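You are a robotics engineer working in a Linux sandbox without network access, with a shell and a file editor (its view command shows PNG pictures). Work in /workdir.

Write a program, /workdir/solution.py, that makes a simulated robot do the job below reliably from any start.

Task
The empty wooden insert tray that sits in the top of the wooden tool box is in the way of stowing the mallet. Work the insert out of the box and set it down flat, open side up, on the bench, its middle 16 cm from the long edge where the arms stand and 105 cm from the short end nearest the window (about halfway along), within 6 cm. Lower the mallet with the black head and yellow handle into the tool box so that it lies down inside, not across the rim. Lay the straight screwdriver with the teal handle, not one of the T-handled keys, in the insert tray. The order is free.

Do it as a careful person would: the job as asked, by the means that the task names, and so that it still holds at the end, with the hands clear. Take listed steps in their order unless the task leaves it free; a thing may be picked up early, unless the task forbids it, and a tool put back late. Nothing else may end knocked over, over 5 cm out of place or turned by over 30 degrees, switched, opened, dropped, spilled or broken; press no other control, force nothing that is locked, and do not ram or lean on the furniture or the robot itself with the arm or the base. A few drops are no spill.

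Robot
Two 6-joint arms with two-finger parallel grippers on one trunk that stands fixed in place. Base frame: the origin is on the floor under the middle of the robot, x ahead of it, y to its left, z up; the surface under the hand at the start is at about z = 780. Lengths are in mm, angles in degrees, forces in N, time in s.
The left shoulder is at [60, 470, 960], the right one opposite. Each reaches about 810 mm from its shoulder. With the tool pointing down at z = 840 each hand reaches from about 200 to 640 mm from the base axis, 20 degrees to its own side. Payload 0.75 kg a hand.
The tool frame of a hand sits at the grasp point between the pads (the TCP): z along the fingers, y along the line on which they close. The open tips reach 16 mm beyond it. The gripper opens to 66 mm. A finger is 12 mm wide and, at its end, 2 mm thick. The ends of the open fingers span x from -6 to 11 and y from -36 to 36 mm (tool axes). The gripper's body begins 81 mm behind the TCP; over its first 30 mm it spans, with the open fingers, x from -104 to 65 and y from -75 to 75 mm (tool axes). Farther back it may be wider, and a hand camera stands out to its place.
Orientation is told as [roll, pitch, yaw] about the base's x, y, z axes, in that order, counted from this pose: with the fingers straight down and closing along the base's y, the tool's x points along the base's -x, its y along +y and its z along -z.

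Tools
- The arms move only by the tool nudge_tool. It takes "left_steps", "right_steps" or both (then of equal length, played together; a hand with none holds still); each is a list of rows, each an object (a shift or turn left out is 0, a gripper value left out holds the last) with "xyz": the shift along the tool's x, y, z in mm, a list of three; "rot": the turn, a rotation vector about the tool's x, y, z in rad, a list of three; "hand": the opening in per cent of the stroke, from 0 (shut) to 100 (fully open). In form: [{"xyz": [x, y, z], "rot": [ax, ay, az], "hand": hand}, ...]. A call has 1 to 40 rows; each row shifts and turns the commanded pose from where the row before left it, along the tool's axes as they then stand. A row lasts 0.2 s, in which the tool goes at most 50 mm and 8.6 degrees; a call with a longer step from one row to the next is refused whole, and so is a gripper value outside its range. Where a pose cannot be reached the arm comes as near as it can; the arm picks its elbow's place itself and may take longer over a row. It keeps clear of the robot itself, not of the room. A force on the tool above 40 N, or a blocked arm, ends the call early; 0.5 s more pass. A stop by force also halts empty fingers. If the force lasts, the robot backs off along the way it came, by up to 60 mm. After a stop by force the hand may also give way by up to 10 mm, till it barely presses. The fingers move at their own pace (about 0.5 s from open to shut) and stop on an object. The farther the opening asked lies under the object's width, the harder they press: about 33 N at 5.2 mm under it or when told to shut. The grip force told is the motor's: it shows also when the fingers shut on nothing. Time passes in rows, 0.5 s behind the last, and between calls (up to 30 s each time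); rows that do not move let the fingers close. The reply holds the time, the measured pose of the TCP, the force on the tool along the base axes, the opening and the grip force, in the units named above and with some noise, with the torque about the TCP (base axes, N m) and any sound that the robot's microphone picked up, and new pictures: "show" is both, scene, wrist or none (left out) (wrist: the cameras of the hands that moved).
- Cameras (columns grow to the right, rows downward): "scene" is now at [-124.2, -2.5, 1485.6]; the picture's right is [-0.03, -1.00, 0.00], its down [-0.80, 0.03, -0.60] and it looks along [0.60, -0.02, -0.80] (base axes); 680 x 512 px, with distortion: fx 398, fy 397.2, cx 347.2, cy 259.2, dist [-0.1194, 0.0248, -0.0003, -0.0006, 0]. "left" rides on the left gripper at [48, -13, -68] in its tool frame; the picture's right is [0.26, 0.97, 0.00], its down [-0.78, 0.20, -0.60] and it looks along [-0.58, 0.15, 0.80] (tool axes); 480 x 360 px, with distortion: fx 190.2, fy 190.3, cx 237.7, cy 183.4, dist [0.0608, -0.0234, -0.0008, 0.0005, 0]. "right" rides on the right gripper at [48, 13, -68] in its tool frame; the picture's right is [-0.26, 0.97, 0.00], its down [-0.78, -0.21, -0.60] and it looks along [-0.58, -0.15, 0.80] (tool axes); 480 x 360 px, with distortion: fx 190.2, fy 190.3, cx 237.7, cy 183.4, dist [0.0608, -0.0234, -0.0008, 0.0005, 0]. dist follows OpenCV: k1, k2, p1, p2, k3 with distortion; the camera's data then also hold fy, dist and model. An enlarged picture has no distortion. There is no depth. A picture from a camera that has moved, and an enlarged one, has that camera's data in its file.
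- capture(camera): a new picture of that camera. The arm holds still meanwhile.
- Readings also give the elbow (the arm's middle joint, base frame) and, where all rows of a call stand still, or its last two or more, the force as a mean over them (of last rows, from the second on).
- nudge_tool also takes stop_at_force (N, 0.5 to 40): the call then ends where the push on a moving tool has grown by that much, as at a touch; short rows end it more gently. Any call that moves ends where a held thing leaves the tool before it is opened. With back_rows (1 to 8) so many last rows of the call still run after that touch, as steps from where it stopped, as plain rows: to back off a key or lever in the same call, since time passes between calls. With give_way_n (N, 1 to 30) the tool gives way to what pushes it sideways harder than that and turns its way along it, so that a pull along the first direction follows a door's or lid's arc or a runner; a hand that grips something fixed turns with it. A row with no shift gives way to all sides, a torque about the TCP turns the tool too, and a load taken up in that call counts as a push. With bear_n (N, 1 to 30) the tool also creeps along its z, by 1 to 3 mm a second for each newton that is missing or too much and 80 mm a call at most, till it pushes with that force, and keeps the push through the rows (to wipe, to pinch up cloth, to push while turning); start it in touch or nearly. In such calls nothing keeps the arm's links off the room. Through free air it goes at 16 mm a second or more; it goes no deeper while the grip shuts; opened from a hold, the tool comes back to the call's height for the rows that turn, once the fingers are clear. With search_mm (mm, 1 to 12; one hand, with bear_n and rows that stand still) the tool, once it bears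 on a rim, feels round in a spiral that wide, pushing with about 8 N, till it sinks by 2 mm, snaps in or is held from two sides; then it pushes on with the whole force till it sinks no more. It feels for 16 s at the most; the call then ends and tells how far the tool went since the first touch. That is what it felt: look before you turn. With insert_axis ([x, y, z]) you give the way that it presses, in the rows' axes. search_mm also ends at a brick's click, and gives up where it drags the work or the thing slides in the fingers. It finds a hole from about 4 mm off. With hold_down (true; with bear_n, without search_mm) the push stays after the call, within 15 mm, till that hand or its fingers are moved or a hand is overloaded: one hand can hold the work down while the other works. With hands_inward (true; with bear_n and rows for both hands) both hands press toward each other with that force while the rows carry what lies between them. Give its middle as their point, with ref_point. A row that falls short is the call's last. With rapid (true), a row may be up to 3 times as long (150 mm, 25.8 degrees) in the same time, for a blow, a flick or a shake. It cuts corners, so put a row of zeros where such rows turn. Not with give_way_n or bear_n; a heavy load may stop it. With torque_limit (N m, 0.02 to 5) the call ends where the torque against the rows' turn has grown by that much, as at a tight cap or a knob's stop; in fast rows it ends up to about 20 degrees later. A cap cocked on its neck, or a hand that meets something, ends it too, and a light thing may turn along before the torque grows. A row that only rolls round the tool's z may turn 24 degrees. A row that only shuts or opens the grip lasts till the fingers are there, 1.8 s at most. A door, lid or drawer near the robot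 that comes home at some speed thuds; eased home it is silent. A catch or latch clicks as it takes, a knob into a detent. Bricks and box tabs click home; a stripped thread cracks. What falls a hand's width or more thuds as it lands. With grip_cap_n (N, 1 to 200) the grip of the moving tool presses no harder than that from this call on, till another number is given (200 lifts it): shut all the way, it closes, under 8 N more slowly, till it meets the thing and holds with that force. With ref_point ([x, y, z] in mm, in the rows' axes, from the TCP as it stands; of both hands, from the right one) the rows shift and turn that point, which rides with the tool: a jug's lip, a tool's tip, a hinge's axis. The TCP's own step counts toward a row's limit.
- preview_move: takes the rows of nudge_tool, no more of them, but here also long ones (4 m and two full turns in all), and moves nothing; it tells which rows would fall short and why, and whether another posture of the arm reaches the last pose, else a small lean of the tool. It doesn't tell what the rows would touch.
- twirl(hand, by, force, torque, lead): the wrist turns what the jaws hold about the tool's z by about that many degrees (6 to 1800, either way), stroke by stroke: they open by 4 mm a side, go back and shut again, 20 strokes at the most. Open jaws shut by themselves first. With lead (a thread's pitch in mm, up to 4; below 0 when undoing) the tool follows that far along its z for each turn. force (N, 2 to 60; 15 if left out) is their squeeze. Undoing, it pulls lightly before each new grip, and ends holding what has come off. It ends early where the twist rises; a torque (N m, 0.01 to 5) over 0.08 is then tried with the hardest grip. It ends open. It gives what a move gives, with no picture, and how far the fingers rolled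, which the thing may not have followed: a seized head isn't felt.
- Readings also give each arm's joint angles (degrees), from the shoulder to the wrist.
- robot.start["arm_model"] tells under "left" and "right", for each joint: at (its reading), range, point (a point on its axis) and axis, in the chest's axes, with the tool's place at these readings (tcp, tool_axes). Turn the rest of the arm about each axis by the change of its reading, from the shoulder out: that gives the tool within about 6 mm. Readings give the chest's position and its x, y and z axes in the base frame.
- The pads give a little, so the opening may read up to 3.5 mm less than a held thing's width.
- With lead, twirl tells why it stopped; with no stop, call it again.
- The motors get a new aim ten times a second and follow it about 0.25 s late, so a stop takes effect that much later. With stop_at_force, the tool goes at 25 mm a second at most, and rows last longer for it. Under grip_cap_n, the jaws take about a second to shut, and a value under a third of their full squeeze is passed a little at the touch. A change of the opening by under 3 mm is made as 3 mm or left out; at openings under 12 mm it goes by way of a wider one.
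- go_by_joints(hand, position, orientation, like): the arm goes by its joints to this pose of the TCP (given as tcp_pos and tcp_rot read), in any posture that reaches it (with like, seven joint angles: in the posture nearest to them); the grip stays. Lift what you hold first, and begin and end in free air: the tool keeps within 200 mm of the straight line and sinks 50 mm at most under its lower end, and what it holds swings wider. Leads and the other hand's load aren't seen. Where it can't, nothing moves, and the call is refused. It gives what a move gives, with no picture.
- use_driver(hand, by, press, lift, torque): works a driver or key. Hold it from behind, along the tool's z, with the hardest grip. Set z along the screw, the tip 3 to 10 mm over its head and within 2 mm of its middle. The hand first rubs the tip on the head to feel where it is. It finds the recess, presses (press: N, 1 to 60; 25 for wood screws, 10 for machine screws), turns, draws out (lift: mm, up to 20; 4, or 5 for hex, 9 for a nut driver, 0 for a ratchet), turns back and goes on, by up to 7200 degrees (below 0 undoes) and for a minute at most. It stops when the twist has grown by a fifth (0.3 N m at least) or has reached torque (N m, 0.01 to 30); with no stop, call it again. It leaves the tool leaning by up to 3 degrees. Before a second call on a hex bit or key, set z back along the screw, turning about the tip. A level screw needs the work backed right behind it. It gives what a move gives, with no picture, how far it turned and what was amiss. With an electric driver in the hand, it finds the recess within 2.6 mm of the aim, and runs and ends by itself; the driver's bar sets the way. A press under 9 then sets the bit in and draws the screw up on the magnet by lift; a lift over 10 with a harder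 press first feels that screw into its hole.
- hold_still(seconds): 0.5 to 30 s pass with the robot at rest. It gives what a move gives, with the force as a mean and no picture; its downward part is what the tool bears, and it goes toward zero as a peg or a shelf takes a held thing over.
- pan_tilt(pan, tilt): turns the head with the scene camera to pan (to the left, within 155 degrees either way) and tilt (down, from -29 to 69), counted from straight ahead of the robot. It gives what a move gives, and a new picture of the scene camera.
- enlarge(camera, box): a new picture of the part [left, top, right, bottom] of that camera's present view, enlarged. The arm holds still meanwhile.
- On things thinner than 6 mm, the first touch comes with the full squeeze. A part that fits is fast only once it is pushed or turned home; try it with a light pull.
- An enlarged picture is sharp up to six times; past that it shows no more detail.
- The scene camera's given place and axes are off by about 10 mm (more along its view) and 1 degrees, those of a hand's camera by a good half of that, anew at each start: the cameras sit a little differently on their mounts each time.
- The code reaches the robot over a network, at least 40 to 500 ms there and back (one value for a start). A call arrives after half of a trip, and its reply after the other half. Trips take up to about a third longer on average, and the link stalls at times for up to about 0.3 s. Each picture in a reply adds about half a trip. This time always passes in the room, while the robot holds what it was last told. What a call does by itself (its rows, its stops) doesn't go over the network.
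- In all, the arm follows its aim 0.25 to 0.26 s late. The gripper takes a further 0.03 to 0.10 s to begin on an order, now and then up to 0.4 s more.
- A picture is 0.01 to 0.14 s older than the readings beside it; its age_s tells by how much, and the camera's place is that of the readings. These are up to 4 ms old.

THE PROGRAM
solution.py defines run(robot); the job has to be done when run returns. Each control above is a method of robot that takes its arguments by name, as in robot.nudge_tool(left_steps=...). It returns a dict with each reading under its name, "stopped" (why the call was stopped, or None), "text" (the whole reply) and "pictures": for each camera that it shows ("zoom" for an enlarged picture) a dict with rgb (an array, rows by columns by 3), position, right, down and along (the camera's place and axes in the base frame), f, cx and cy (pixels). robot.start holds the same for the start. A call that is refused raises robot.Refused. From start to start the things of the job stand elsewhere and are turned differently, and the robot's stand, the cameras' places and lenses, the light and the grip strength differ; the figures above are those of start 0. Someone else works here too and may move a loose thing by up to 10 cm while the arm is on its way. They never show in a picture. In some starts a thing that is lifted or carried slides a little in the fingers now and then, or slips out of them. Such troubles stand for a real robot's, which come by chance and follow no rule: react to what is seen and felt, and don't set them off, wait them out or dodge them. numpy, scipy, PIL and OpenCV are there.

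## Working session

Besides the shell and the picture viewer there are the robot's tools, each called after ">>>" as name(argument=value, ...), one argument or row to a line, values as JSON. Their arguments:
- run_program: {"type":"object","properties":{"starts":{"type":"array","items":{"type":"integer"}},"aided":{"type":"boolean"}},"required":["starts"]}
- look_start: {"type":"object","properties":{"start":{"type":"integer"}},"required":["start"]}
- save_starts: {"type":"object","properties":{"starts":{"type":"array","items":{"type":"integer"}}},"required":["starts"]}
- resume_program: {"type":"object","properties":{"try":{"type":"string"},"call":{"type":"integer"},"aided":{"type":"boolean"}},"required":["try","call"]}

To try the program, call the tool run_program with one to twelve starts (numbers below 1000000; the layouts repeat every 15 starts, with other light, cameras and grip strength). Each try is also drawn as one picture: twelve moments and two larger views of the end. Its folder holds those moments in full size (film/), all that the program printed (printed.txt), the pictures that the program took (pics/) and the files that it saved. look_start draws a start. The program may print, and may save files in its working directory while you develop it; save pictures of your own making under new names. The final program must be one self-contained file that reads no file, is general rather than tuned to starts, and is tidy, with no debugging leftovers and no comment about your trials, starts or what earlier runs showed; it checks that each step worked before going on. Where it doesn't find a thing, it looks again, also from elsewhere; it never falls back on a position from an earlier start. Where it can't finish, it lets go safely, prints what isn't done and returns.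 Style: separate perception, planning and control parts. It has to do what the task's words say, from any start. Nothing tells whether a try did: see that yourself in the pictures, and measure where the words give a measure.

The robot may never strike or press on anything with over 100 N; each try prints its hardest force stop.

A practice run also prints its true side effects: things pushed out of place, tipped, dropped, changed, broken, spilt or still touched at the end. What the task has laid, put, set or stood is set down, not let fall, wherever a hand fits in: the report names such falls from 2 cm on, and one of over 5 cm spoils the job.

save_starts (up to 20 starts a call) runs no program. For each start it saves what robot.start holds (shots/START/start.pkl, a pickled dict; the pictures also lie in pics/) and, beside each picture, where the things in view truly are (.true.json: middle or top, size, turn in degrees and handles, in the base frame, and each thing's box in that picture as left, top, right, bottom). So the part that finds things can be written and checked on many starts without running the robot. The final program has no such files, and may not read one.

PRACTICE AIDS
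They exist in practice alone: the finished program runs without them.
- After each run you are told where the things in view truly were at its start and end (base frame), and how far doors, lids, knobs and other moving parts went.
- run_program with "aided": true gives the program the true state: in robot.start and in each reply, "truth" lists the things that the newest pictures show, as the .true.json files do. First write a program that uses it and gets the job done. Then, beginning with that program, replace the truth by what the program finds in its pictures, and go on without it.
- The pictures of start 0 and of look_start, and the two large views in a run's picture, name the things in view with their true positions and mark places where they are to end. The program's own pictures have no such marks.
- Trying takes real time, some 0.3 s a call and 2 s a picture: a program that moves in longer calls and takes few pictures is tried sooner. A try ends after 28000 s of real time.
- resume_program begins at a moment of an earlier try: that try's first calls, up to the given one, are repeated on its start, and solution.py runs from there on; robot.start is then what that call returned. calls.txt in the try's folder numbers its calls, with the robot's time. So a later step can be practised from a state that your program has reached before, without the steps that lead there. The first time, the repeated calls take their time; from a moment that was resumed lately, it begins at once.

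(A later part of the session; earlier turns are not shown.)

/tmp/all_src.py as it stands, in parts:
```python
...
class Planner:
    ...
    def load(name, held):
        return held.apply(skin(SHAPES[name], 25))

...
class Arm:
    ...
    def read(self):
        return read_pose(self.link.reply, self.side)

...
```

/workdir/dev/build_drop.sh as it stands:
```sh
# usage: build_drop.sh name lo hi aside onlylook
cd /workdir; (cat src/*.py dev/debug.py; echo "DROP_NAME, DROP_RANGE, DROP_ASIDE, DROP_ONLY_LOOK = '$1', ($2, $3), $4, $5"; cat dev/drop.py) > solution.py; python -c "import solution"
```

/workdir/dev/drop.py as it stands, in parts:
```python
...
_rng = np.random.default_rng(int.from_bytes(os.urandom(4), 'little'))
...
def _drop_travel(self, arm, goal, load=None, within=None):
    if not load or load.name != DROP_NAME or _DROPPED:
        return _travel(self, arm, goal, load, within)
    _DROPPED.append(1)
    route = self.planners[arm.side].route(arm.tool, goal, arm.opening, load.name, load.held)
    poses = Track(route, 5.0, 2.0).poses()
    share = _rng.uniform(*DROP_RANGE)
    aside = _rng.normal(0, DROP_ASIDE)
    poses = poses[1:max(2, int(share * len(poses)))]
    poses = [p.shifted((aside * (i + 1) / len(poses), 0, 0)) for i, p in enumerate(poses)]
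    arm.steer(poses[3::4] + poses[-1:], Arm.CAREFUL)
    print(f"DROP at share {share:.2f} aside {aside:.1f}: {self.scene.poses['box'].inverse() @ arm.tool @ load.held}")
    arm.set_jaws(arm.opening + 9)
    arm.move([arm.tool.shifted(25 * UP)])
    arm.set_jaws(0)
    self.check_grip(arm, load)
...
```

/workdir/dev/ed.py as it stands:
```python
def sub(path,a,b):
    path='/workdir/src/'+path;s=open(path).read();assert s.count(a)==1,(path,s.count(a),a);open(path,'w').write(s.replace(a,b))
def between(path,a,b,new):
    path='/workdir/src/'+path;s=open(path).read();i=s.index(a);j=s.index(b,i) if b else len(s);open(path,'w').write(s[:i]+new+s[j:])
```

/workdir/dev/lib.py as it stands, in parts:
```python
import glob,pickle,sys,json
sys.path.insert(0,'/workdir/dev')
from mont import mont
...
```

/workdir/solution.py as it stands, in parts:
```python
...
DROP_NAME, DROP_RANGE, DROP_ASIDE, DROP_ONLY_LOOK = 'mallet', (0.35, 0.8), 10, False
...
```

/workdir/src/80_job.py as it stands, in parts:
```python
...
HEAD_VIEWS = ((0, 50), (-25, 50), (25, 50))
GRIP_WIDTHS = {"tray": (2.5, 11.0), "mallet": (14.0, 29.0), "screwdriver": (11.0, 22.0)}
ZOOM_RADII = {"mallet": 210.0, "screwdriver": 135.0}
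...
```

>>> run_program(
  starts=[225,228,231,234,235,237],
  aided=true,
)

```text
start 225: the program ran to its end; ended at 282 s after 126 calls; force stops 0; side effects: none; picture: runs/031_start225/film.png
truly, at the start (base frame, mm): tool tray middle [340.0, 69.0, 942.0], turned -90.0 degrees; stone workbench top [800.0, 340.0, 780.0], turned -90.0 degrees; rubber mallet middle [480.0, -365.0, 809.0], turned 20.0 degrees; wooden tool box middle [347.0, -20.0, 869.0], turned -90.0 degrees; teal screwdriver middle [492.0, 334.0, 789.0], turned 89.0 degrees; tool tray top [340.0, 69.0, 934.0], turned -90.0 degrees; adjustable spanner middle [259.0, -85.0, 798.0], turned -89.0 degrees; long red screwdriver middle [435.0, -78.0, 800.0], turned -91.0 degrees; 13 mm spanner middle [394.0, 34.0, 794.0], turned -78.0 degrees
truly, at the end (base frame, mm): tool tray middle [318.0, 325.0, 794.0], turned -179.0 degrees; stone workbench top [800.0, 340.0, 780.0], turned -90.0 degrees; rubber mallet middle [346.0, -19.0, 826.0], turned -86.0 degrees; wooden tool box middle [345.0, -19.0, 869.0], turned -90.0 degrees; teal screwdriver middle [492.0, 334.0, 789.0], turned 89.0 degrees; tool tray top [318.0, 325.0, 786.0], turned -179.0 degrees; clutch rotor middle [425.0, 725.0, 840.0], turned to -0.0 degrees (shut 0.0, open 360.0); primer bulb middle [395.0, 788.0, 873.0], slid to -0.0 (shut 0.0, open 6.0); stripped engine middle [451.0, 747.0, 844.0], turned -90.0 degrees; spark plug middle [508.0, -558.0, 791.0], turned -78.0 degrees; choke lever middle [437.0, 821.0, 893.0], turned to 0.0 degrees (shut 0.0, open 60.0); spark plug middle [547.0, -568.0, 790.0], turned -107.0 degrees; steel parts tray middle [540.0, -590.0, 791.0], turned -86.0 degrees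; short T-spanner middle [544.0, 560.0, 786.0], turned 18.0 degrees
truly, parts that move: clutch rotor turns from 0 (shut) to 360 (open) degrees: -0 at the start, -0 to -0 on the way, -0 at the end; primer bulb slides from 0 (shut) to 6 (open) mm: -0 at the start, -0 to -0 on the way, -0 at the end; choke lever turns from 0 (shut) to 60 (open) degrees: 0 at the start, 0 to 0 on the way, 0 at the end; clutch drum turns from 0 (shut) to 360 (open) degrees: 0 at the start, 0 to 0 on the way, 0 at the end
DROP at share 0.60 aside -5.5: [184.8, -245.9, 256.0] [-5.3, -3.8, 160.8]
Trying again: the mallet has slipped out.
Not done: practice ended early.

start 228: the program ran to its end; ended at 319 s after 149 calls; force stops 0; side effects: none; picture: runs/031_start228/film.png
truly, at the start (base frame, mm): tool tray middle [340.0, 69.0, 942.0], turned -90.0 degrees; stone workbench top [800.0, 340.0, 780.0], turned -90.0 degrees; rubber mallet middle [561.0, -301.0, 809.0], turned -177.0 degrees; wooden tool box middle [347.0, -20.0, 869.0], turned -90.0 degrees; teal screwdriver middle [621.0, 245.0, 789.0], turned -6.0 degrees; tool tray top [340.0, 69.0, 934.0], turned -90.0 degrees; adjustable spanner middle [259.0, -85.0, 798.0], turned -89.0 degrees; 13 mm spanner middle [394.0, 34.0, 794.0], turned -78.0 degrees; long red screwdriver middle [435.0, -78.0, 800.0], turned -91.0 degrees
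truly, at the end (base frame, mm): tool tray middle [335.0, 326.0, 794.0], turned -90.0 degrees; stone workbench top [800.0, 340.0, 780.0], turned -90.0 degrees; rubber mallet middle [347.0, -24.0, 810.0], turned -92.0 degrees; wooden tool box middle [347.0, -18.0, 869.0], turned -90.0 degrees; teal screwdriver middle [621.0, 245.0, 789.0], turned -6.0 degrees; tool tray top [335.0, 326.0, 786.0], turned -90.0 degrees; clutch rotor middle [425.0, 725.0, 840.0], turned to -0.0 degrees (shut 0.0, open 360.0); primer bulb middle [395.0, 788.0, 873.0], slid to -0.0 (shut 0.0, open 6.0); stripped engine middle [451.0, 747.0, 844.0], turned -90.0 degrees; choke lever middle [437.0, 821.0, 893.0], turned to 0.0 degrees (shut 0.0, open 60.0); spark plug middle [508.0, -558.0, 791.0], turned -78.0 degrees; short T-spanner middle [544.0, 560.0, 786.0], turned 18.0 degrees; spark plug middle [547.0, -568.0, 790.0], turned -107.0 degrees; steel parts tray middle [540.0, -590.0, 791.0], turned -86.0 degrees
truly, parts that move: clutch rotor turns from 0 (shut) to 360 (open) degrees: -0 at the start, -0 to -0 on the way, -0 at the end; primer bulb slides from 0 (shut) to 6 (open) mm: -0 at the start, -0 to -0 on the way, -0 at the end; choke lever turns from 0 (shut) to 60 (open) degrees: 0 at the start, 0 to 0 on the way, 0 at the end; clutch drum turns from 0 (shut) to 360 (open) degrees: 0 at the start, 0 to 0 on the way, 0 at the end; clutch rotor turns from 0 (shut) to 360 (open) degrees: -0 at the start, -0 to -0 on the way, -0 at the end; clutch rotor turns from 0 (shut) to 360 (open) degrees: 0 at the start, 0 to 0 on the way, 0 at the end
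DROP at share 0.60 aside -10.8: [2.2, -276.0, 248.6] [0.2, 4.1, 30.7]
Trying again: the mallet has slipped out.
Not done: practice ended early.

start 231: the program ran to its end; ended at 246 s after 111 calls; force stops 0; side effects: none; picture: runs/031_start231/film.png
truly, at the start (base frame, mm): tool tray middle [390.0, 69.0, 942.0], turned -90.0 degrees; stone workbench top [850.0, 340.0, 780.0], turned -90.0 degrees; rubber mallet middle [516.0, -342.0, 809.0], turned 15.0 degrees; wooden tool box middle [397.0, -20.0, 869.0], turned -90.0 degrees; teal screwdriver middle [618.0, 233.0, 789.0], turned -147.0 degrees; tool tray top [390.0, 69.0, 934.0], turned -90.0 degrees; adjustable spanner middle [309.0, -85.0, 798.0], turned -89.0 degrees; long T-handle hex key middle [374.0, 50.0, 795.0], turned -96.0 degrees; 13 mm spanner middle [444.0, 34.0, 794.0], turned -78.0 degrees; long red screwdriver middle [485.0, -78.0, 800.0], turned -91.0 degrees
truly, at the end (base frame, mm): tool tray middle [401.0, 340.0, 794.0], turned -90.0 degrees; stone workbench top [850.0, 340.0, 780.0], turned -90.0 degrees; rubber mallet middle [391.0, -23.0, 826.0], turned -90.0 degrees; wooden tool box middle [397.0, -20.0, 869.0], turned -90.0 degrees; teal screwdriver middle [618.0, 233.0, 789.0], turned -147.0 degrees; tool tray top [401.0, 340.0, 786.0], turned -90.0 degrees; clutch rotor middle [475.0, 725.0, 840.0], turned to -0.0 degrees (shut 0.0, open 360.0); primer bulb middle [445.0, 788.0, 873.0], slid to -0.0 (shut 0.0, open 6.0); stripped engine middle [501.0, 747.0, 844.0], turned -90.0 degrees; choke lever middle [487.0, 821.0, 893.0], turned to 0.0 degrees (shut 0.0, open 60.0); spark plug middle [558.0, -558.0, 791.0], turned -78.0 degrees
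truly, parts that move: clutch rotor turns from 0 (shut) to 360 (open) degrees: -0 at the start, -0 to -0 on the way, -0 at the end; primer bulb slides from 0 (shut) to 6 (open) mm: -0 at the start, -0 to -0 on the way, -0 at the end; choke lever turns from 0 (shut) to 60 (open) degrees: 0 at the start, 0 to 0 on the way, 0 at the end; clutch drum turns from 0 (shut) to 360 (open) degrees: 0 at the start, 0 to 0 on the way, 0 at the end; clutch rotor turns from 0 (shut) to 360 (open) degrees: -0 at the start, -0 to -0 on the way, -0 at the end; clutch rotor turns from 0 (shut) to 360 (open) degrees: 0 at the start, 0 to 0 on the way, 0 at the end
DROP at share 0.61 aside 3.6: [187.7, -232.6, 255.4] [-4.5, -4.3, 157.6]
Trying again: the mallet has slipped out.
Not done: practice ended early.

start 234: the program ran to its end; ended at 370 s after 152 calls; force stops 0; side effects: none; picture: runs/031_start234/film.png
truly, at the start (base frame, mm): tool tray middle [390.0, 69.0, 942.0], turned -90.0 degrees; stone workbench top [850.0, 340.0, 780.0], turned -90.0 degrees; rubber mallet middle [618.0, -320.0, 809.0], turned -170.0 degrees; wooden tool box middle [397.0, -20.0, 869.0], turned -90.0 degrees; teal screwdriver middle [681.0, 241.0, 789.0], turned -148.0 degrees; tool tray top [390.0, 69.0, 934.0], turned -90.0 degrees; adjustable spanner middle [309.0, -85.0, 798.0], turned -89.0 degrees; long T-handle hex key middle [374.0, 50.0, 795.0], turned -96.0 degrees; long red screwdriver middle [485.0, -78.0, 800.0], turned -91.0 degrees; 13 mm spanner middle [444.0, 34.0, 794.0], turned -78.0 degrees
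truly, at the end (base frame, mm): tool tray middle [400.0, 331.0, 794.0], turned -89.0 degrees; stone workbench top [850.0, 340.0, 780.0], turned -90.0 degrees; rubber mallet middle [403.0, -27.0, 825.0], turned 87.0 degrees; wooden tool box middle [397.0, -20.0, 869.0], turned -90.0 degrees; teal screwdriver middle [681.0, 241.0, 789.0], turned -148.0 degrees; tool tray top [400.0, 331.0, 786.0], turned -89.0 degrees; clutch rotor middle [475.0, 725.0, 840.0], turned to -0.0 degrees (shut 0.0, open 360.0); primer bulb middle [445.0, 788.0, 873.0], slid to -0.0 (shut 0.0, open 6.0); stripped engine middle [501.0, 747.0, 844.0], turned -90.0 degrees; spark plug middle [558.0, -558.0, 791.0], turned -78.0 degrees; choke lever middle [487.0, 821.0, 893.0], turned to 0.0 degrees (shut 0.0, open 60.0)
truly, parts that move: clutch rotor turns from 0 (shut) to 360 (open) degrees: -0 at the start, -0 to -0 on the way, -0 at the end; primer bulb slides from 0 (shut) to 6 (open) mm: -0 at the start, -0 to -0 on the way, -0 at the end; choke lever turns from 0 (shut) to 60 (open) degrees: 0 at the start, 0 to 0 on the way, 0 at the end; clutch drum turns from 0 (shut) to 360 (open) degrees: 0 at the start, 0 to 0 on the way, 0 at the end; clutch rotor turns from 0 (shut) to 360 (open) degrees: -0 at the start, -0 to -0 on the way, -0 at the end; clutch rotor turns from 0 (shut) to 360 (open) degrees: 0 at the start, 0 to 0 on the way, 0 at the end
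DROP at share 0.52 aside 9.9: [76.9, -297.2, 252.8] [1.1, 2.1, 25.6]
Trying again: the mallet has slipped out.
Not done: practice ended early.

start 235: the program ran to its end; ended at 631 s after 256 calls; force stops 0; side effects: mallet was dropped, not set down; picture: runs/031_start235/film.png
truly, at the start (base frame, mm): tool tray middle [390.0, 69.0, 942.0], turned -90.0 degrees; stone workbench top [850.0, 340.0, 780.0], turned -90.0 degrees; rubber mallet middle [582.0, -331.0, 809.0], turned 162.0 degrees; wooden tool box middle [397.0, -20.0, 869.0], turned -90.0 degrees; teal screwdriver middle [680.0, 226.0, 789.0], turned -175.0 degrees; tool tray top [390.0, 69.0, 934.0], turned -90.0 degrees; adjustable spanner middle [309.0, -85.0, 798.0], turned -89.0 degrees; long T-handle hex key middle [374.0, 50.0, 795.0], turned -96.0 degrees; 13 mm spanner middle [444.0, 34.0, 794.0], turned -78.0 degrees; long red screwdriver middle [485.0, -78.0, 800.0], turned -91.0 degrees
truly, at the end (base frame, mm): tool tray middle [392.0, 332.0, 794.0], turned -89.0 degrees; stone workbench top [850.0, 340.0, 780.0], turned -90.0 degrees; rubber mallet middle [559.0, -390.0, 815.0], turned -170.0 degrees; wooden tool box middle [397.0, -20.0, 869.0], turned -90.0 degrees; teal screwdriver middle [387.0, 330.0, 795.0], turned -162.0 degrees; tool tray top [392.0, 332.0, 786.0], turned -89.0 degrees; primer bulb middle [445.0, 788.0, 873.0], slid to -0.0 (shut 0.0, open 6.0); clutch rotor middle [475.0, 725.0, 840.0], turned to -0.0 degrees (shut 0.0, open 360.0); stripped engine middle [501.0, 747.0, 844.0], turned -90.0 degrees; choke lever middle [487.0, 821.0, 893.0], turned to 0.0 degrees (shut 0.0, open 60.0); spark plug middle [558.0, -558.0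, 791.0], turned -78.0 degrees
truly, parts that move: clutch rotor turns from 0 (shut) to 360 (open) degrees: -0 at the start, -0 to -0 on the way, -0 at the end; primer bulb slides from 0 (shut) to 6 (open) mm: -0 at the start, -0 to -0 on the way, -0 at the end; choke lever turns from 0 (shut) to 60 (open) degrees: 0 at the start, 0 to 0 on the way, 0 at the end; clutch drum turns from 0 (shut) to 360 (open) degrees: 0 at the start, 0 to 0 on the way, 0 at the end; clutch rotor turns from 0 (shut) to 360 (open) degrees: -0 at the start, -0 to -0 on the way, -0 at the end; clutch rotor turns from 0 (shut) to 360 (open) degrees: 0 at the start, 0 to 0 on the way, 0 at the end
DROP at share 0.36 aside 13.5: [13.5, -311.2, 205.6] [-1.2, 3.6, -6.5]
Trying again: the mallet has slipped out.
Trying again: the fingers missed the mallet.
Trying again: the fingers missed the mallet.
Trying again: the fingers missed the mallet.
Trying again: the fingers missed the mallet.
Trying again: the fingers missed the mallet.
Trying again: the screwdriver has slipped out.
Trying again: the screwdriver has slipped out.
Not done: the mallet does not lie in the tool box.

start 237: the program ran to its end; ended at 242 s after 117 calls; force stops 1, the hardest at 41 N; side effects: none; picture: runs/031_start237/film.png
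truly, at the start (base frame, mm): tool tray middle [328.0, 42.0, 942.0], turned -92.0 degrees; stone workbench top [800.0, 290.0, 780.0], turned -90.0 degrees; rubber mallet middle [680.0, -351.0, 809.0], turned 178.0 degrees; wooden tool box middle [332.0, -47.0, 869.0], turned -92.0 degrees; teal screwdriver middle [586.0, 202.0, 789.0], turned -127.0 degrees; tool tray top [328.0, 42.0, 934.0], turned -92.0 degrees; adjustable spanner middle [242.0, -109.0, 798.0], turned -91.0 degrees; 13 mm spanner middle [381.0, 5.0, 794.0], turned -80.0 degrees; long red screwdriver middle [417.0, -108.0, 800.0], turned -93.0 degrees
truly, at the end (base frame, mm): tool tray middle [345.0, 278.0, 794.0], turned -92.0 degrees; stone workbench top [800.0, 290.0, 780.0], turned -90.0 degrees; rubber mallet middle [334.0, -49.0, 826.0], turned -92.0 degrees; wooden tool box middle [332.0, -47.0, 869.0], turned -92.0 degrees; teal screwdriver middle [586.0, 202.0, 789.0], turned -127.0 degrees; tool tray top [345.0, 278.0, 786.0], turned -92.0 degrees; primer bulb middle [395.0, 737.0, 873.0], slid to -0.0 (shut 0.0, open 6.0); clutch rotor middle [425.0, 675.0, 840.0], turned to -0.0 degrees (shut 0.0, open 360.0); stripped engine middle [451.0, 697.0, 844.0], turned -90.0 degrees; choke lever middle [437.0, 771.0, 893.0], turned to 0.0 degrees (shut 0.0, open 60.0); spark plug middle [508.0, -609.0, 791.0], turned -78.0 degrees; short T-spanner middle [544.0, 510.0, 786.0], turned 18.0 degrees; spark plug middle [547.0, -618.0, 790.0], turned -107.0 degrees; steel parts tray middle [540.0, -640.0, 791.0], turned -86.0 degrees
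truly, parts that move: clutch rotor turns from 0 (shut) to 360 (open) degrees: -0 at the start, -0 to -0 on the way, -0 at the end; primer bulb slides from 0 (shut) to 6 (open) mm: -0 at the start, -0 to -0 on the way, -0 at the end; choke lever turns from 0 (shut) to 60 (open) degrees: 0 at the start, 0 to 0 on the way, 0 at the end; clutch drum turns from 0 (shut) to 360 (open) degrees: 0 at the start, 0 to 0 on the way, 0 at the end; clutch rotor turns from 0 (shut) to 360 (open) degrees: -0 at the start, -0 to -0 on the way, -0 at the end; clutch rotor turns from 0 (shut) to 360 (open) degrees: 0 at the start, 0 to 0 on the way, 0 at the end
DROP at share 0.41 aside 16.1: [140.7, -326.6, 244.4] [-0.2, 1.5, 22.9]
Trying again: the mallet has slipped out.
Not done: practice ended early.
```

```bash
cd /workdir && python dev/brief.py 031 | grep -v "tray_p" | cut -c1-200; grep -n "byhand\|locate mallet\|pick r mallet\|feel\|jaws" runs/031_start235/dbg.txt | sed -n '14,40p' | cut -c1-175
```

```text
031_start225 
  63 r mallet_pick 0.18 t20 f1 w19.1 h(47 0 -5;2°) 
   !! DROP at share 0.60 aside -5.5: [184.8, -245.9, 256.0] [-5.3, -3.8, 160.8] w0.0 
   !! Trying again: the mallet has slipped out. 
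  87 r mallet_pick 0.07 t0 f1 w18.7 h(58 -0 -7;1°) h(57 -1 -14;13°) s s f-1 s f11 
   !! Not done: practice ended early.
031_start228 no-scr no-scr no-scr 
  61 r mallet_pick 0.56 t0 
  61 r mallet_pull 0.04 t16 s f2 w20.3 f0 
  79 r mallet_pick 0.00 t0 f1 w18.7 h(60 0 -6;0°) 
   !! DROP at share 0.60 aside -10.8: [2.2, -276.0, 248.6] [0.2, 4.1, 30.7] w0.0 
   !! Trying again: the mallet has slipped out. ERRmal@100[-2,0,25] 
  101 r mallet_pick 0.79 t21 
  101 r mallet_pull 0.08 t36 ERRmal@104[-14,-5,20] f1 w21.1 f-1 ERRmal@118[2,-1,24] 
  119 r mallet_pick 0.00 t20 ERRmal@122[-1,-10,21] f1 w18.3 h(56 0 -8;1°) ERRmal@130[6,-3,18] h(56 0 -8;0°) ERRmal@133[-4,2,18] f1 s f6 ERRmal@145[-4,3,20] ERRmal@148[-9,2,20] 
   !! Not done: practice ended early.
031_start231 
  57 r mallet_pick 0.41 t20 f1 w19.1 h(49 -0 -6;1°) 
   !! DROP at share 0.61 aside 3.6: [187.7, -232.6, 255.4] [-4.5, -4.3, 157.6] w0.0 
   !! Trying again: the mallet has slipped out. 
  80 r mallet_pick 0.18 t0 f0 w18.8 h(56 0 -7;1°) h(56 1 -8;0°) f2 s f3 
   !! Not done: practice ended early.
031_start234 
  65 r mallet_pick 0.09 t10 f1 w19.1 h(65 -0 -5;0°) 
   !! DROP at share 0.52 aside 9.9: [76.9, -297.2, 252.8] [1.1, 2.1, 25.6] w0.0 
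   !! Trying again: the mallet has slipped out. no-mal VIEW 
  91 r mallet_pull 0.80 t33 s f2 w24.1 f1 
  112 r mallet_pick 0.05 t5 
  116 r mallet_pick 0.20 t0 f1 w18.8 h(56 0 -7;1°) h(59 0 -4;38°) h(59 0 -4;5°) f-0 f10 
   !! Not done: practice ended early.
031_start235 no-scr no-scr no-scr VIEW 
  60 r mallet_pick 0.63 t0 
  60 r mallet_pull 0.04 t16 s f1 w20.0 f-1 
  77 r mallet_pick 0.04 t0 
  80 r mallet_pick 0.57 t0 f1 w18.7 h(55 0 -8;1°) 
   !! DROP at share 0.36 aside 13.5: [13.5, -311.2, 205.6] [-1.2, 3.6, -6.5] w0.0 
   !! Trying again: the mallet has slipped out. 
  101 r mallet_pick 0.44 t14 f-1 w13.2 
   !! Trying again: the fingers missed the mallet. 
  119 r mallet_pick 0.48 t17 f1 w13.4 
   !! Trying again: the fingers missed the mallet. 
  133 r mallet_pick 0.48 t17 f-1 w11.9 
   !! Trying again: the fingers missed the mallet. 
  148 r mallet_pick 0.48 t17 f-1 w10.4 
   !! Trying again: the fingers missed the mallet. 
  162 r mallet_pick 0.49 t17 f-1 w9.8 
   !! Trying again: the fingers missed the mallet. 
  176 l screwdriver_pick 0.49 t41 f2 w15.9 !left off23@192 
   !! Trying again: the screwdriver has slipped out. off34@193 
  196 l screwdriver_pick 0.35 t41 f0 w15.9 h(31 -2 13;2°) !left 
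   !! Trying again: the screwdriver has slipped out. 
  217 l screwdriver_pick 0.09 t30 f0 w15.9 h(10 1 13;2°) h(11 1 14;0°) s f-2 VIEW VIEW 
   !! Not done: the mallet does not lie in the tool box.
031_start237 
  59 r mallet_pick 0.46 t15 f3 w19.5 h(68 -1 -7;1°) 
   !! DROP at share 0.41 aside 16.1: [140.7, -326.6, 244.4] [-0.2, 1.5, 22.9] w0.0 
   !! Trying again: the mallet has slipped out. 
  84 r mallet_pick 0.43 t15 f3 w19.1 h(67 -1 -8;1°) h(68 -2 -9;1°) f0 s f19 
   !! Not done: practice ended early.
64:[69] jaws 0 -> 20.0 F [-1. -2. 7.] grip 29.5 dz -2.8
65:[72] feel -1.0 r [ 478.2 -342.9 803. ] x161 t17>-111 off [-2.5 1.4 -2. ] 0.7 lead [ 0.6 -4.8 11.3] F [18. 5. -1.] w 20.0
69:[77] locate mallet True [ 413.1 -323.3 809.6] -15.7 ERRmid [0.6 2.5 0.6] 1.3 truetilt 0
70:[77] pick r mallet_pick 0.04 [ 467.9 -338.7 797.6] x164 t0>-72
72:[80] byhand mallet True [ 4.1 -0.5 -0.1] [-3.7 0.8 1.2] [ 465. -292. 809.] -20.1 ERRmid [ 2.4 -2.8 -0. ] -1.1 truetilt 0
73:[80] pick r mallet_pick 0.57 [ 518.5 -311.6 797. ] x160 t0>-175
75:[82] byhand mallet True [ 4.1 -0.5 -0.5] [-4.4 1.6 1.2] [ 464.6 -292.5 809. ] -19.6 ERRmid [ 2.3 -2.3 -0. ] -0.6 truetilt 0
77:[87] feel 0.7 r [ 518.2 -311.6 797. ] x160 t0>168 off [-1.9 -0.5 0.8] 0.6 lead [ 1. -0.3 0.8] F [ 3. 0. 12.] w 62.3
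79:[89] jaws 0 -> 18.7 F [ 8. 2. 12.] grip 29.0 dz -1.3
85:[96] jaws 0 -> 0.0 F [ 1. -0. -9.] grip 23.0 dz -1.1
90:[101] locate mallet True [ 433.4 -407.3 833.9] 14.6 ERRmid [-0.3 12.4 9.5] 5.6 truetilt 90 (6s)
91:[101] pick r mallet_pick 0.44 [ 486.1 -393.6 818.2] x-165 t14>15 (6s)
93:[104] byhand mallet True [ 0.3 -1.6 -1.1] [-4.5 1.6 1.1] [ 430.7 -409.4 834.6] 11.7 ERRmid [-2.2 3.6 5.5] 2.7 truetilt 90 (6s)
95:[113] feel -0.7 r [ 483.5 -399. 816.9] x-169 t16>22 off [ 0.5 -0.8 -0.8] 0.3 lead [2.7 0.3 5.1] F [-6. -1. 4.] w 62.0
96:[114] jaws 0 -> 13.2 F [3. 1. 6.] grip 29.4 dz -1.1
101:[119] locate mallet True [ 430.9 -403.8 835.2] 11.7 ERRmid [-2.1 8.4 5.4] 2.7 truetilt 87 (7s)
102:[119] pick r mallet_pick 0.48 [ 483.5 -392.9 817.2] x-168 t17>12 (6s)
104:[122] byhand mallet True [ 0.3 -1.6 -1.1] [-4.5 1.6 1.1] [ 430.5 -406.8 834.3] 11.3 ERRmid [-2.1 4.4 5.6] 2.3 truetilt 87 (6s)
106:[127] feel 0.8 r [ 483.5 -396.9 816.9] x-169 t17>26 off [0.8 1.3 0.5] 0.2 lead [-0.4 -1.1 2.4] F [4. 2. 5.] w 62.0
107:[128] jaws 0 -> 13.4 F [6. 2. 8.] grip 28.8 dz -1.1
112:[133] locate mallet True [ 430.6 -403.7 835.6] 11.7 ERRmid [-1.4 8.4 5.8] 2.7 truetilt 87 (7s)
113:[133] pick r mallet_pick 0.48 [ 483.2 -392.8 817.6] x-168 t17>12 (5s)
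115:[136] byhand mallet True [ 0.3 -1.6 -1.1] [-4.5 1.6 1.1] [ 429.4 -407.6 829. ] 11.3 ERRmid [-2.2 3.6 0.7] 2.3 truetilt 87 (6s)
117:[142] feel -1.1 r [ 482.3 -397.4 811.7] x-169 t16>18 off [ 0.6 -0.3 -1.2] 0.3 lead [-0.7 -0.5 3.5] F [-0. 2. 3.] w 61.8
118:[143] jaws 0 -> 11.9 F [-3. -0. 4.] grip 28.9 dz -1.1
123:[148] locate mallet True [ 431. -404.1 835.1] 11.7 ERRmid [-1. 8.1 5.2] 2.7 truetilt 87 (6s)
124:[148] pick r mallet_pick 0.48 [ 483.5 -393.2 817.1] x-168 t17>12 (6s)
```

```bash
cd /workdir && python - <<'E'
import sys; sys.path.insert(0,'/workdir/dev')
from ed import *
sub('80_job.py','"mallet": (14.0, 29.0)','"mallet": (9.0, 29.0)')
s=open('/workdir/dev/drop.py').read()
s=s.replace("share = _rng.uniform(*DROP_RANGE)","share = _rng.uniform(*DROP_RANGE) if DROP_RANGE[0] >= 0 else _rng.uniform(*((0.33, 0.39) if (arm.tool @ load.held).p[1] < 0 and abs((arm.tool @ load.held).yaw) < 90 else (0.72, 0.84)))")
open('/workdir/dev/drop.py','w').write(s)
E
grep -h DROP runs/028_start18[069]/dbg.txt runs/028_start190/dbg.txt runs/029_start198/dbg.txt; sh dev/build_drop.sh mallet -1 0 10 False
```

```text
DROP at share 0.77 aside 4.2: [118.5, -207.0, 260.5] [-6.0, -11.0, 130.7]
DROP at share 0.79 aside -0.5: [103.5, -190.0, 259.0] [-6.3, -11.7, 125.3]
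DROP at share 0.87 aside -4.2: [30.1, -222.9, 253.1] [0.4, -16.3, 68.5]
DROP at share 0.58 aside 0.1: [-6.7, -271.2, 251.4] [1.3, 1.7, 11.6]
DROP at share 0.36 aside -1.7: [20.3, -335.0, 213.1] [-0.1, 3.3, 17.5]
```

>>> run_program(
  starts=[240,246,250,243,265],
  aided=true,
)

```text
start 240: the program ran to its end; ended at 333 s after 136 calls; force stops 0; side effects: none; picture: runs/032_start240/film.png
truly, at the start (base frame, mm): tool tray middle [340.0, 69.0, 942.0], turned -90.0 degrees; stone workbench top [800.0, 340.0, 780.0], turned -90.0 degrees; rubber mallet middle [480.0, -365.0, 809.0], turned 20.0 degrees; wooden tool box middle [347.0, -20.0, 869.0], turned -90.0 degrees; teal screwdriver middle [492.0, 334.0, 789.0], turned 89.0 degrees; tool tray top [340.0, 69.0, 934.0], turned -90.0 degrees; adjustable spanner middle [259.0, -85.0, 798.0], turned -89.0 degrees; long T-handle hex key middle [324.0, 50.0, 795.0], turned -96.0 degrees; long red screwdriver middle [435.0, -78.0, 800.0], turned -91.0 degrees; 13 mm spanner middle [394.0, 34.0, 794.0], turned -78.0 degrees
truly, at the end (base frame, mm): tool tray middle [326.0, 325.0, 794.0], turned -89.0 degrees; stone workbench top [800.0, 340.0, 780.0], turned -90.0 degrees; rubber mallet middle [337.0, -22.0, 826.0], turned -92.0 degrees; wooden tool box middle [347.0, -20.0, 869.0], turned -90.0 degrees; teal screwdriver middle [492.0, 334.0, 789.0], turned 89.0 degrees; tool tray top [326.0, 325.0, 786.0], turned -89.0 degrees; clutch rotor middle [425.0, 725.0, 840.0], turned to -0.0 degrees (shut 0.0, open 360.0); primer bulb middle [395.0, 788.0, 873.0], slid to -0.0 (shut 0.0, open 6.0); stripped engine middle [451.0, 747.0, 844.0], turned -90.0 degrees; spark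 plug middle [508.0, -558.0, 791.0], turned -78.0 degrees; choke lever middle [437.0, 821.0, 893.0], turned to 0.0 degrees (shut 0.0, open 60.0); short T-spanner middle [544.0, 560.0, 786.0], turned 18.0 degrees; spark plug middle [547.0, -568.0, 790.0], turned -107.0 degrees; steel parts tray middle [540.0, -590.0, 791.0], turned -86.0 degrees
truly, parts that move: clutch rotor turns from 0 (shut) to 360 (open) degrees: -0 at the start, -0 to -0 on the way, -0 at the end; primer bulb slides from 0 (shut) to 6 (open) mm: -0 at the start, -0 to -0 on the way, -0 at the end; choke lever turns from 0 (shut) to 60 (open) degrees: 0 at the start, 0 to 0 on the way, 0 at the end; clutch drum turns from 0 (shut) to 360 (open) degrees: 0 at the start, 0 to 0 on the way, 0 at the end
Trying again: the tray has slipped out.
DROP at share 0.74 aside -5.8: [113.7, -208.9, 260.1] [-7.7, -9.0, 135.1]
Trying again: the mallet has slipped out.
Not done: practice ended early.

start 246: the program ran to its end; ended at 333 s after 150 calls; force stops 0; side effects: none; picture: runs/032_start246/film.png
truly, at the start (base frame, mm): tool tray middle [390.0, 69.0, 942.0], turned -90.0 degrees; stone workbench top [850.0, 340.0, 780.0], turned -90.0 degrees; rubber mallet middle [516.0, -342.0, 809.0], turned 15.0 degrees; wooden tool box middle [397.0, -20.0, 869.0], turned -90.0 degrees; teal screwdriver middle [618.0, 233.0, 789.0], turned -147.0 degrees; tool tray top [390.0, 69.0, 934.0], turned -90.0 degrees; adjustable spanner middle [309.0, -85.0, 798.0], turned -89.0 degrees; long T-handle hex key middle [374.0, 50.0, 795.0], turned -96.0 degrees; 13 mm spanner middle [444.0, 34.0, 794.0], turned -78.0 degrees; long red screwdriver middle [485.0, -78.0, 800.0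], turned -91.0 degrees
truly, at the end (base frame, mm): tool tray middle [385.0, 335.0, 794.0], turned -90.0 degrees; stone workbench top [850.0, 340.0, 780.0], turned -90.0 degrees; rubber mallet middle [396.0, -14.0, 831.0], turned -96.0 degrees; wooden tool box middle [397.0, -20.0, 869.0], turned -90.0 degrees; teal screwdriver middle [618.0, 233.0, 789.0], turned -147.0 degrees; tool tray top [385.0, 335.0, 786.0], turned -90.0 degrees; clutch rotor middle [475.0, 725.0, 840.0], turned to -0.0 degrees (shut 0.0, open 360.0); primer bulb middle [445.0, 788.0, 873.0], slid to -0.0 (shut 0.0, open 6.0); stripped engine middle [501.0, 747.0, 844.0], turned -90.0 degrees; choke lever middle [487.0, 821.0, 893.0], turned to 0.0 degrees (shut 0.0, open 60.0); spark plug middle [558.0, -558.0, 791.0], turned -78.0 degrees
truly, parts that move: clutch rotor turns from 0 (shut) to 360 (open) degrees: -0 at the start, -0 to -0 on the way, -0 at the end; primer bulb slides from 0 (shut) to 6 (open) mm: -0 at the start, -0 to -0 on the way, -0 at the end; choke lever turns from 0 (shut) to 60 (open) degrees: 0 at the start, 0 to 0 on the way, 0 at the end; clutch drum turns from 0 (shut) to 360 (open) degrees: 0 at the start, 0 to 0 on the way, 0 at the end
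DROP at share 0.82 aside -0.4: [44.6, -188.6, 253.2] [-5.8, -11.8, 121.4]
Trying again: the mallet has slipped out.
Not done: practice ended early.

start 250: the program ran to its end; ended at 368 s after 168 calls; force stops 0; side effects: none; picture: runs/032_start250/film.png
truly, at the start (base frame, mm): tool tray middle [390.0, 69.0, 942.0], turned -90.0 degrees; stone workbench top [850.0, 340.0, 780.0], turned -90.0 degrees; rubber mallet middle [582.0, -331.0, 809.0], turned 162.0 degrees; wooden tool box middle [397.0, -20.0, 869.0], turned -90.0 degrees; teal screwdriver middle [680.0, 226.0, 789.0], turned -175.0 degrees; tool tray top [390.0, 69.0, 934.0], turned -90.0 degrees; adjustable spanner middle [309.0, -85.0, 798.0], turned -89.0 degrees; long T-handle hex key middle [374.0, 50.0, 795.0], turned -96.0 degrees; 13 mm spanner middle [444.0, 34.0, 794.0], turned -78.0 degrees; long red screwdriver middle [485.0, -78.0, 800.0], turned -91.0 degrees
truly, at the end (base frame, mm): tool tray middle [396.0, 329.0, 794.0], turned -90.0 degrees; stone workbench top [850.0, 340.0, 780.0], turned -90.0 degrees; rubber mallet middle [396.0, -20.0, 826.0], turned -88.0 degrees; wooden tool box middle [397.0, -20.0, 869.0], turned -90.0 degrees; teal screwdriver middle [680.0, 226.0, 789.0], turned -175.0 degrees; tool tray top [396.0, 329.0, 786.0], turned -90.0 degrees; loose clutch middle [696.0, 371.0, 785.0], turned -90.0 degrees; green nozzle middle [694.0, 410.0, 784.0], turned -158.0 degrees; 10 mm spanner middle [779.0, 383.0, 783.0], turned -92.0 degrees; clutch drum middle [743.0, 514.0, 825.0], turned to 0.0 degrees (shut 0.0, open 360.0); short T-spanner middle [594.0, 560.0, 786.0], turned 18.0 degrees; grease cup middle [825.0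, 431.0, 833.0], turned 98.0 degrees; small screwdriver middle [645.0, 99.0, 786.0], turned 162.0 degrees; blue rag middle [770.0, 117.0, 793.0]; head bolt middle [893.0, 413.0, 853.0], turned -82.0 degrees; sprayer pump middle [819.0, 525.0, 825.0], turned -82.0 degrees
truly, parts that move: clutch rotor turns from 0 (shut) to 360 (open) degrees: -0 at the start, -0 to -0 on the way, -0 at the end; primer bulb slides from 0 (shut) to 6 (open) mm: -0 at the start, -0 to -0 on the way, -0 at the end; choke lever turns from 0 (shut) to 60 (open) degrees: 0 at the start, 0 to 0 on the way, 0 at the end; clutch drum turns from 0 (shut) to 360 (open) degrees: 0 at the start, 0 to 0 on the way, 0 at the end; clutch rotor turns from 0 (shut) to 360 (open) degrees: -0 at the start, -0 to -0 on the way, -0 at the end; clutch rotor turns from 0 (shut) to 360 (open) degrees: 0 at the start, 0 to 0 on the way, 0 at the end
DROP at share 0.34 aside -11.1: [16.1, -312.5, 227.8] [-0.2, 4.4, -19.0]
Trying again: the mallet has slipped out.
Not done: practice ended early.

start 243: the program ran to its end; ended at 287 s after 118 calls; force stops 0; side effects: none; picture: runs/032_start243/film.png
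truly, at the start (base frame, mm): tool tray middle [340.0, 69.0, 942.0], turned -90.0 degrees; stone workbench top [800.0, 340.0, 780.0], turned -90.0 degrees; rubber mallet middle [561.0, -301.0, 809.0], turned -177.0 degrees; wooden tool box middle [347.0, -20.0, 869.0], turned -90.0 degrees; teal screwdriver middle [621.0, 245.0, 789.0], turned -6.0 degrees; tool tray top [340.0, 69.0, 934.0], turned -90.0 degrees; adjustable spanner middle [259.0, -85.0, 798.0], turned -89.0 degrees; 13 mm spanner middle [394.0, 34.0, 794.0], turned -78.0 degrees; long red screwdriver middle [435.0, -78.0, 800.0], turned -91.0 degrees
truly, at the end (base frame, mm): tool tray middle [349.0, 339.0, 794.0], turned -90.0 degrees; stone workbench top [800.0, 340.0, 780.0], turned -90.0 degrees; rubber mallet middle [335.0, -20.0, 826.0], turned -88.0 degrees; wooden tool box middle [347.0, -20.0, 869.0], turned -90.0 degrees; teal screwdriver middle [621.0, 245.0, 789.0], turned -6.0 degrees; tool tray top [349.0, 339.0, 786.0], turned -90.0 degrees; clutch rotor middle [425.0, 725.0, 840.0], turned to -0.0 degrees (shut 0.0, open 360.0); spark plug middle [508.0, -558.0, 791.0], turned -78.0 degrees; stripped engine middle [451.0, 747.0, 844.0], turned -90.0 degrees; spark plug middle [547.0, -568.0, 790.0], turned -107.0 degrees; steel parts tray middle [540.0, -590.0, 791.0], turned -86.0 degrees; short T-spanner middle [544.0, 560.0, 786.0], turned 18.0 degrees
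truly, parts that move: clutch rotor turns from 0 (shut) to 360 (open) degrees: -0 at the start, -0 to -0 on the way, -0 at the end; primer bulb slides from 0 (shut) to 6 (open) mm: -0 at the start, -0 to -0 on the way, -0 at the end; choke lever turns from 0 (shut) to 60 (open) degrees: 0 at the start, 0 to 0 on the way, 0 at the end; clutch drum turns from 0 (shut) to 360 (open) degrees: 0 at the start, 0 to 0 on the way, 0 at the end; clutch rotor turns from 0 (shut) to 360 (open) degrees: -0 at the start, -0 to -0 on the way, -0 at the end; clutch rotor turns from 0 (shut) to 360 (open) degrees: 0 at the start, 0 to 0 on the way, 0 at the end
DROP at share 0.38 aside 6.3: [27.6, -335.2, 219.6] [-0.6, 3.6, 17.8]
Trying again: the mallet has slipped out.
Not done: practice ended early.

start 265: the program ran to its end; ended at 288 s after 132 calls; force stops 0; side effects: none; picture: runs/032_start265/film.png
truly, at the start (base frame, mm): tool tray middle [390.0, 69.0, 942.0], turned -90.0 degrees; stone workbench top [850.0, 340.0, 780.0], turned -90.0 degrees; rubber mallet middle [582.0, -331.0, 809.0], turned 162.0 degrees; wooden tool box middle [397.0, -20.0, 869.0], turned -90.0 degrees; teal screwdriver middle [680.0, 226.0, 789.0], turned -175.0 degrees; tool tray top [390.0, 69.0, 934.0], turned -90.0 degrees; adjustable spanner middle [309.0, -85.0, 798.0], turned -89.0 degrees; long T-handle hex key middle [374.0, 50.0, 795.0], turned -96.0 degrees; 13 mm spanner middle [444.0, 34.0, 794.0], turned -78.0 degrees; long red screwdriver middle [485.0, -78.0, 800.0], turned -91.0 degrees
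truly, at the end (base frame, mm): tool tray middle [398.0, 331.0, 794.0], turned -90.0 degrees; stone workbench top [850.0, 340.0, 780.0], turned -90.0 degrees; rubber mallet middle [396.0, -17.0, 810.0], turned -90.0 degrees; wooden tool box middle [398.0, -19.0, 869.0], turned -90.0 degrees; teal screwdriver middle [680.0, 226.0, 789.0], turned -175.0 degrees; tool tray top [398.0, 331.0, 786.0], turned -90.0 degrees; clutch rotor middle [475.0, 725.0, 840.0], turned to -0.0 degrees (shut 0.0, open 360.0); primer bulb middle [445.0, 788.0, 873.0], slid to -0.0 (shut 0.0, open 6.0); stripped engine middle [501.0, 747.0, 844.0], turned -90.0 degrees; choke lever middle [487.0, 821.0, 893.0], turned to 0.0 degrees (shut 0.0, open 60.0); spark plug middle [558.0, -558.0, 791.0], turned -78.0 degrees
truly, parts that move: clutch rotor turns from 0 (shut) to 360 (open) degrees: -0 at the start, -0 to -0 on the way, -0 at the end; primer bulb slides from 0 (shut) to 6 (open) mm: -0 at the start, -0 to -0 on the way, -0 at the end; choke lever turns from 0 (shut) to 60 (open) degrees: 0 at the start, 0 to 0 on the way, 0 at the end; clutch drum turns from 0 (shut) to 360 (open) degrees: 0 at the start, 0 to 0 on the way, 0 at the end
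Trying again: the tray has slipped out.
DROP at share 0.38 aside 1.0: [-11.4, -319.7, 214.7] [-2.3, 3.6, -5.0]
Trying again: the mallet has slipped out.
Not done: practice ended early.
```

```bash
cd /workdir && for d in runs/032_*; do echo $d; sed -n '/DROP/,$p' $d/dbg.txt | grep "byhand\|jaws\|held\|feel\|STOP" | sed 's/off \[.*//; s/True \[[^]]*\] \[[^]]*\]//; s/ F \[.*//; s/ hand \[[^]]*\]//' | cut -c1-120 | tail -9; done
```

```text
runs/032_start240
[109] jaws 0 -> 18.7
[112] held mallet [59.3 0.1 -7. ] d [-3.7 -0.9 -0.2] tilt 35.1 ERRmid [-8.6 4.1 12.2] 2.6 truetilt 36
[115] held mallet [59. 0.5 -7.1] d [ 1.8 -0.2 0.2] tilt 17.0 ERRmid [-0.2 4.7 4.2] 0.1 truetilt 19 (2s)
[119] feel -0.6 r [333.3 -89.7 853.9] x-89 t5>39 
[122] STOP row 6 (right hand): changed l
[124] STOP row 4 (right hand): changed l
[126] STOP row 3 (right hand): changed l
[129] feel 6.6 r [333.3 -89.9 808.9] x-89 t7>56 
[132] byhand mallet  [ 337.4 -150.6 822.8] 89.2 ERRmid [2.4 1.9 4.9] 1.2 truetilt 3
runs/032_start243
[94] feel 1.8 r [ 466.5 -292.1 804.2] x-145 t21>-67 
[96] jaws 0 -> 20.0
[99] held mallet [60.4 0.1 -0.5] d [ 1. -0.7 0.9] tilt 4.1 ERRmid [-12.3 -0.4 -0.6] 0.5 truetilt 1 (2s)
[102] held mallet [60.1 0.2 -0.5] d [ 0.1 -0.1 -0.1] tilt 19.8 ERRmid [ 9.2 -4.8 6. ] -5.2 truetilt 21 (2s)
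[105] feel 2.7 r [329.8 -89.7 866.4] x-90 t4>-103 
[108] STOP row 8 (right hand): changed l
[111] STOP row 4 (right hand): changed l
[111] feel 1.8 r [329.8 -89.8 821.4] x-90 t3>-106 
[114] byhand mallet  [ 336.8 -161.7 834.8] 88.3 ERRmid [ 5.7 -11.3 12.1] -3.7 truetilt 3
runs/032_start246
[123] jaws 0 -> 13.1
[126] held mallet [72.1 -0.2 -1.6] d [ 0.9 -0.2 1.3] tilt 32.6 ERRmid [-14.5 4.6 7.7] 8.9 truetilt 88
[129] held mallet [86.6 -7.6 -7.6] d [-0.6 0.6 -3.5] tilt 51.7 ERRmid [-11.9 -4.4 15.3] 6.3 truetilt 107
[133] STOP row 27 (right hand): changed
[135] feel -0.1 r [390. -65.6 861.6] x-88 t4>-109 
[138] STOP row 6 (right hand): changed l
[140] STOP row 3 (right hand): changed l
[143] feel 13.3 r [390. -65.7 816.6] x-88 t2>163 
[146] byhand mallet False [0.5 0.4 1.7] [-1.3 -1.1 3.7] [ 393.7 -151. 835.2] 91.8 ERRmid [-6.3 -7.1 -1.1] 7.8 truetilt 8
runs/032_start250
[136] feel 1.4 r [ 514.3 -390.6 797. ] x166 t0>-179 
[138] jaws 0 -> 18.7
[141] held mallet [ 58.2 0.1 -10.8] d [-0.2 1.1 -0.2] tilt 4.1 ERRmid [-7.4 -6.4 1.7] -1.2 truetilt 1
[144] held mallet [ 58.4 -0.1 -12.5] d [ 0.6 -0.6 0.2] tilt 11.1 ERRmid [-7.1 -0.4 6.1] -0.9 truetilt 15
[148] STOP row 30 (right hand): changed
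[150] feel -0.5 r [389.3 -96. 848.4] x-90 t5>-94 
[153] STOP row 9 (right hand): changed l
[156] feel 7.7 r [389.3 -96.3 803.4] x-90 t1>-123 
[159] byhand mallet  [ 399.7 -146.5 822.8] 92.2 ERRmid [-1.2 3.9 2.1] 0.2 truetilt 3
runs/032_start265
[108] feel 0.4 r [ 525. -417.3 797. ] x161 t0>-54 
[110] jaws 0 -> 18.8
[113] held mallet [57. 0.5 -7.2] d [-1.6 -0.2 -0.4] tilt 2.5 ERRmid [-0.8 -2.4 16.7] -0.2 truetilt 174
[116] held mallet [56.9 0.5 -7.2] d [ 0.5 -0.1 0.1] tilt 19.2 ERRmid [-3.5 -2.1 19.9] 0.4 truetilt 165
[119] STOP row 28 (right hand): changed
[121] feel 0.7 r [390.6 -92.6 853.8] x-90 t5>-76 
[124] STOP row 9 (right hand): changed l
[126] feel 2.8 r [390.6 -92.5 808.8] x-90 t1>11 
[129] byhand mallet  [ 396.9 -145.1 823.7] 90.4 ERRmid [-0.1 2.4 20.7] 0.4 truetilt 176
```

```bash
cd /workdir && rm -rf backup/src_032 && cp -r src backup/src_032 && sh dev/build_drop.sh screwdriver 0.3 0.75 5 False
```

```text
(no output)
```

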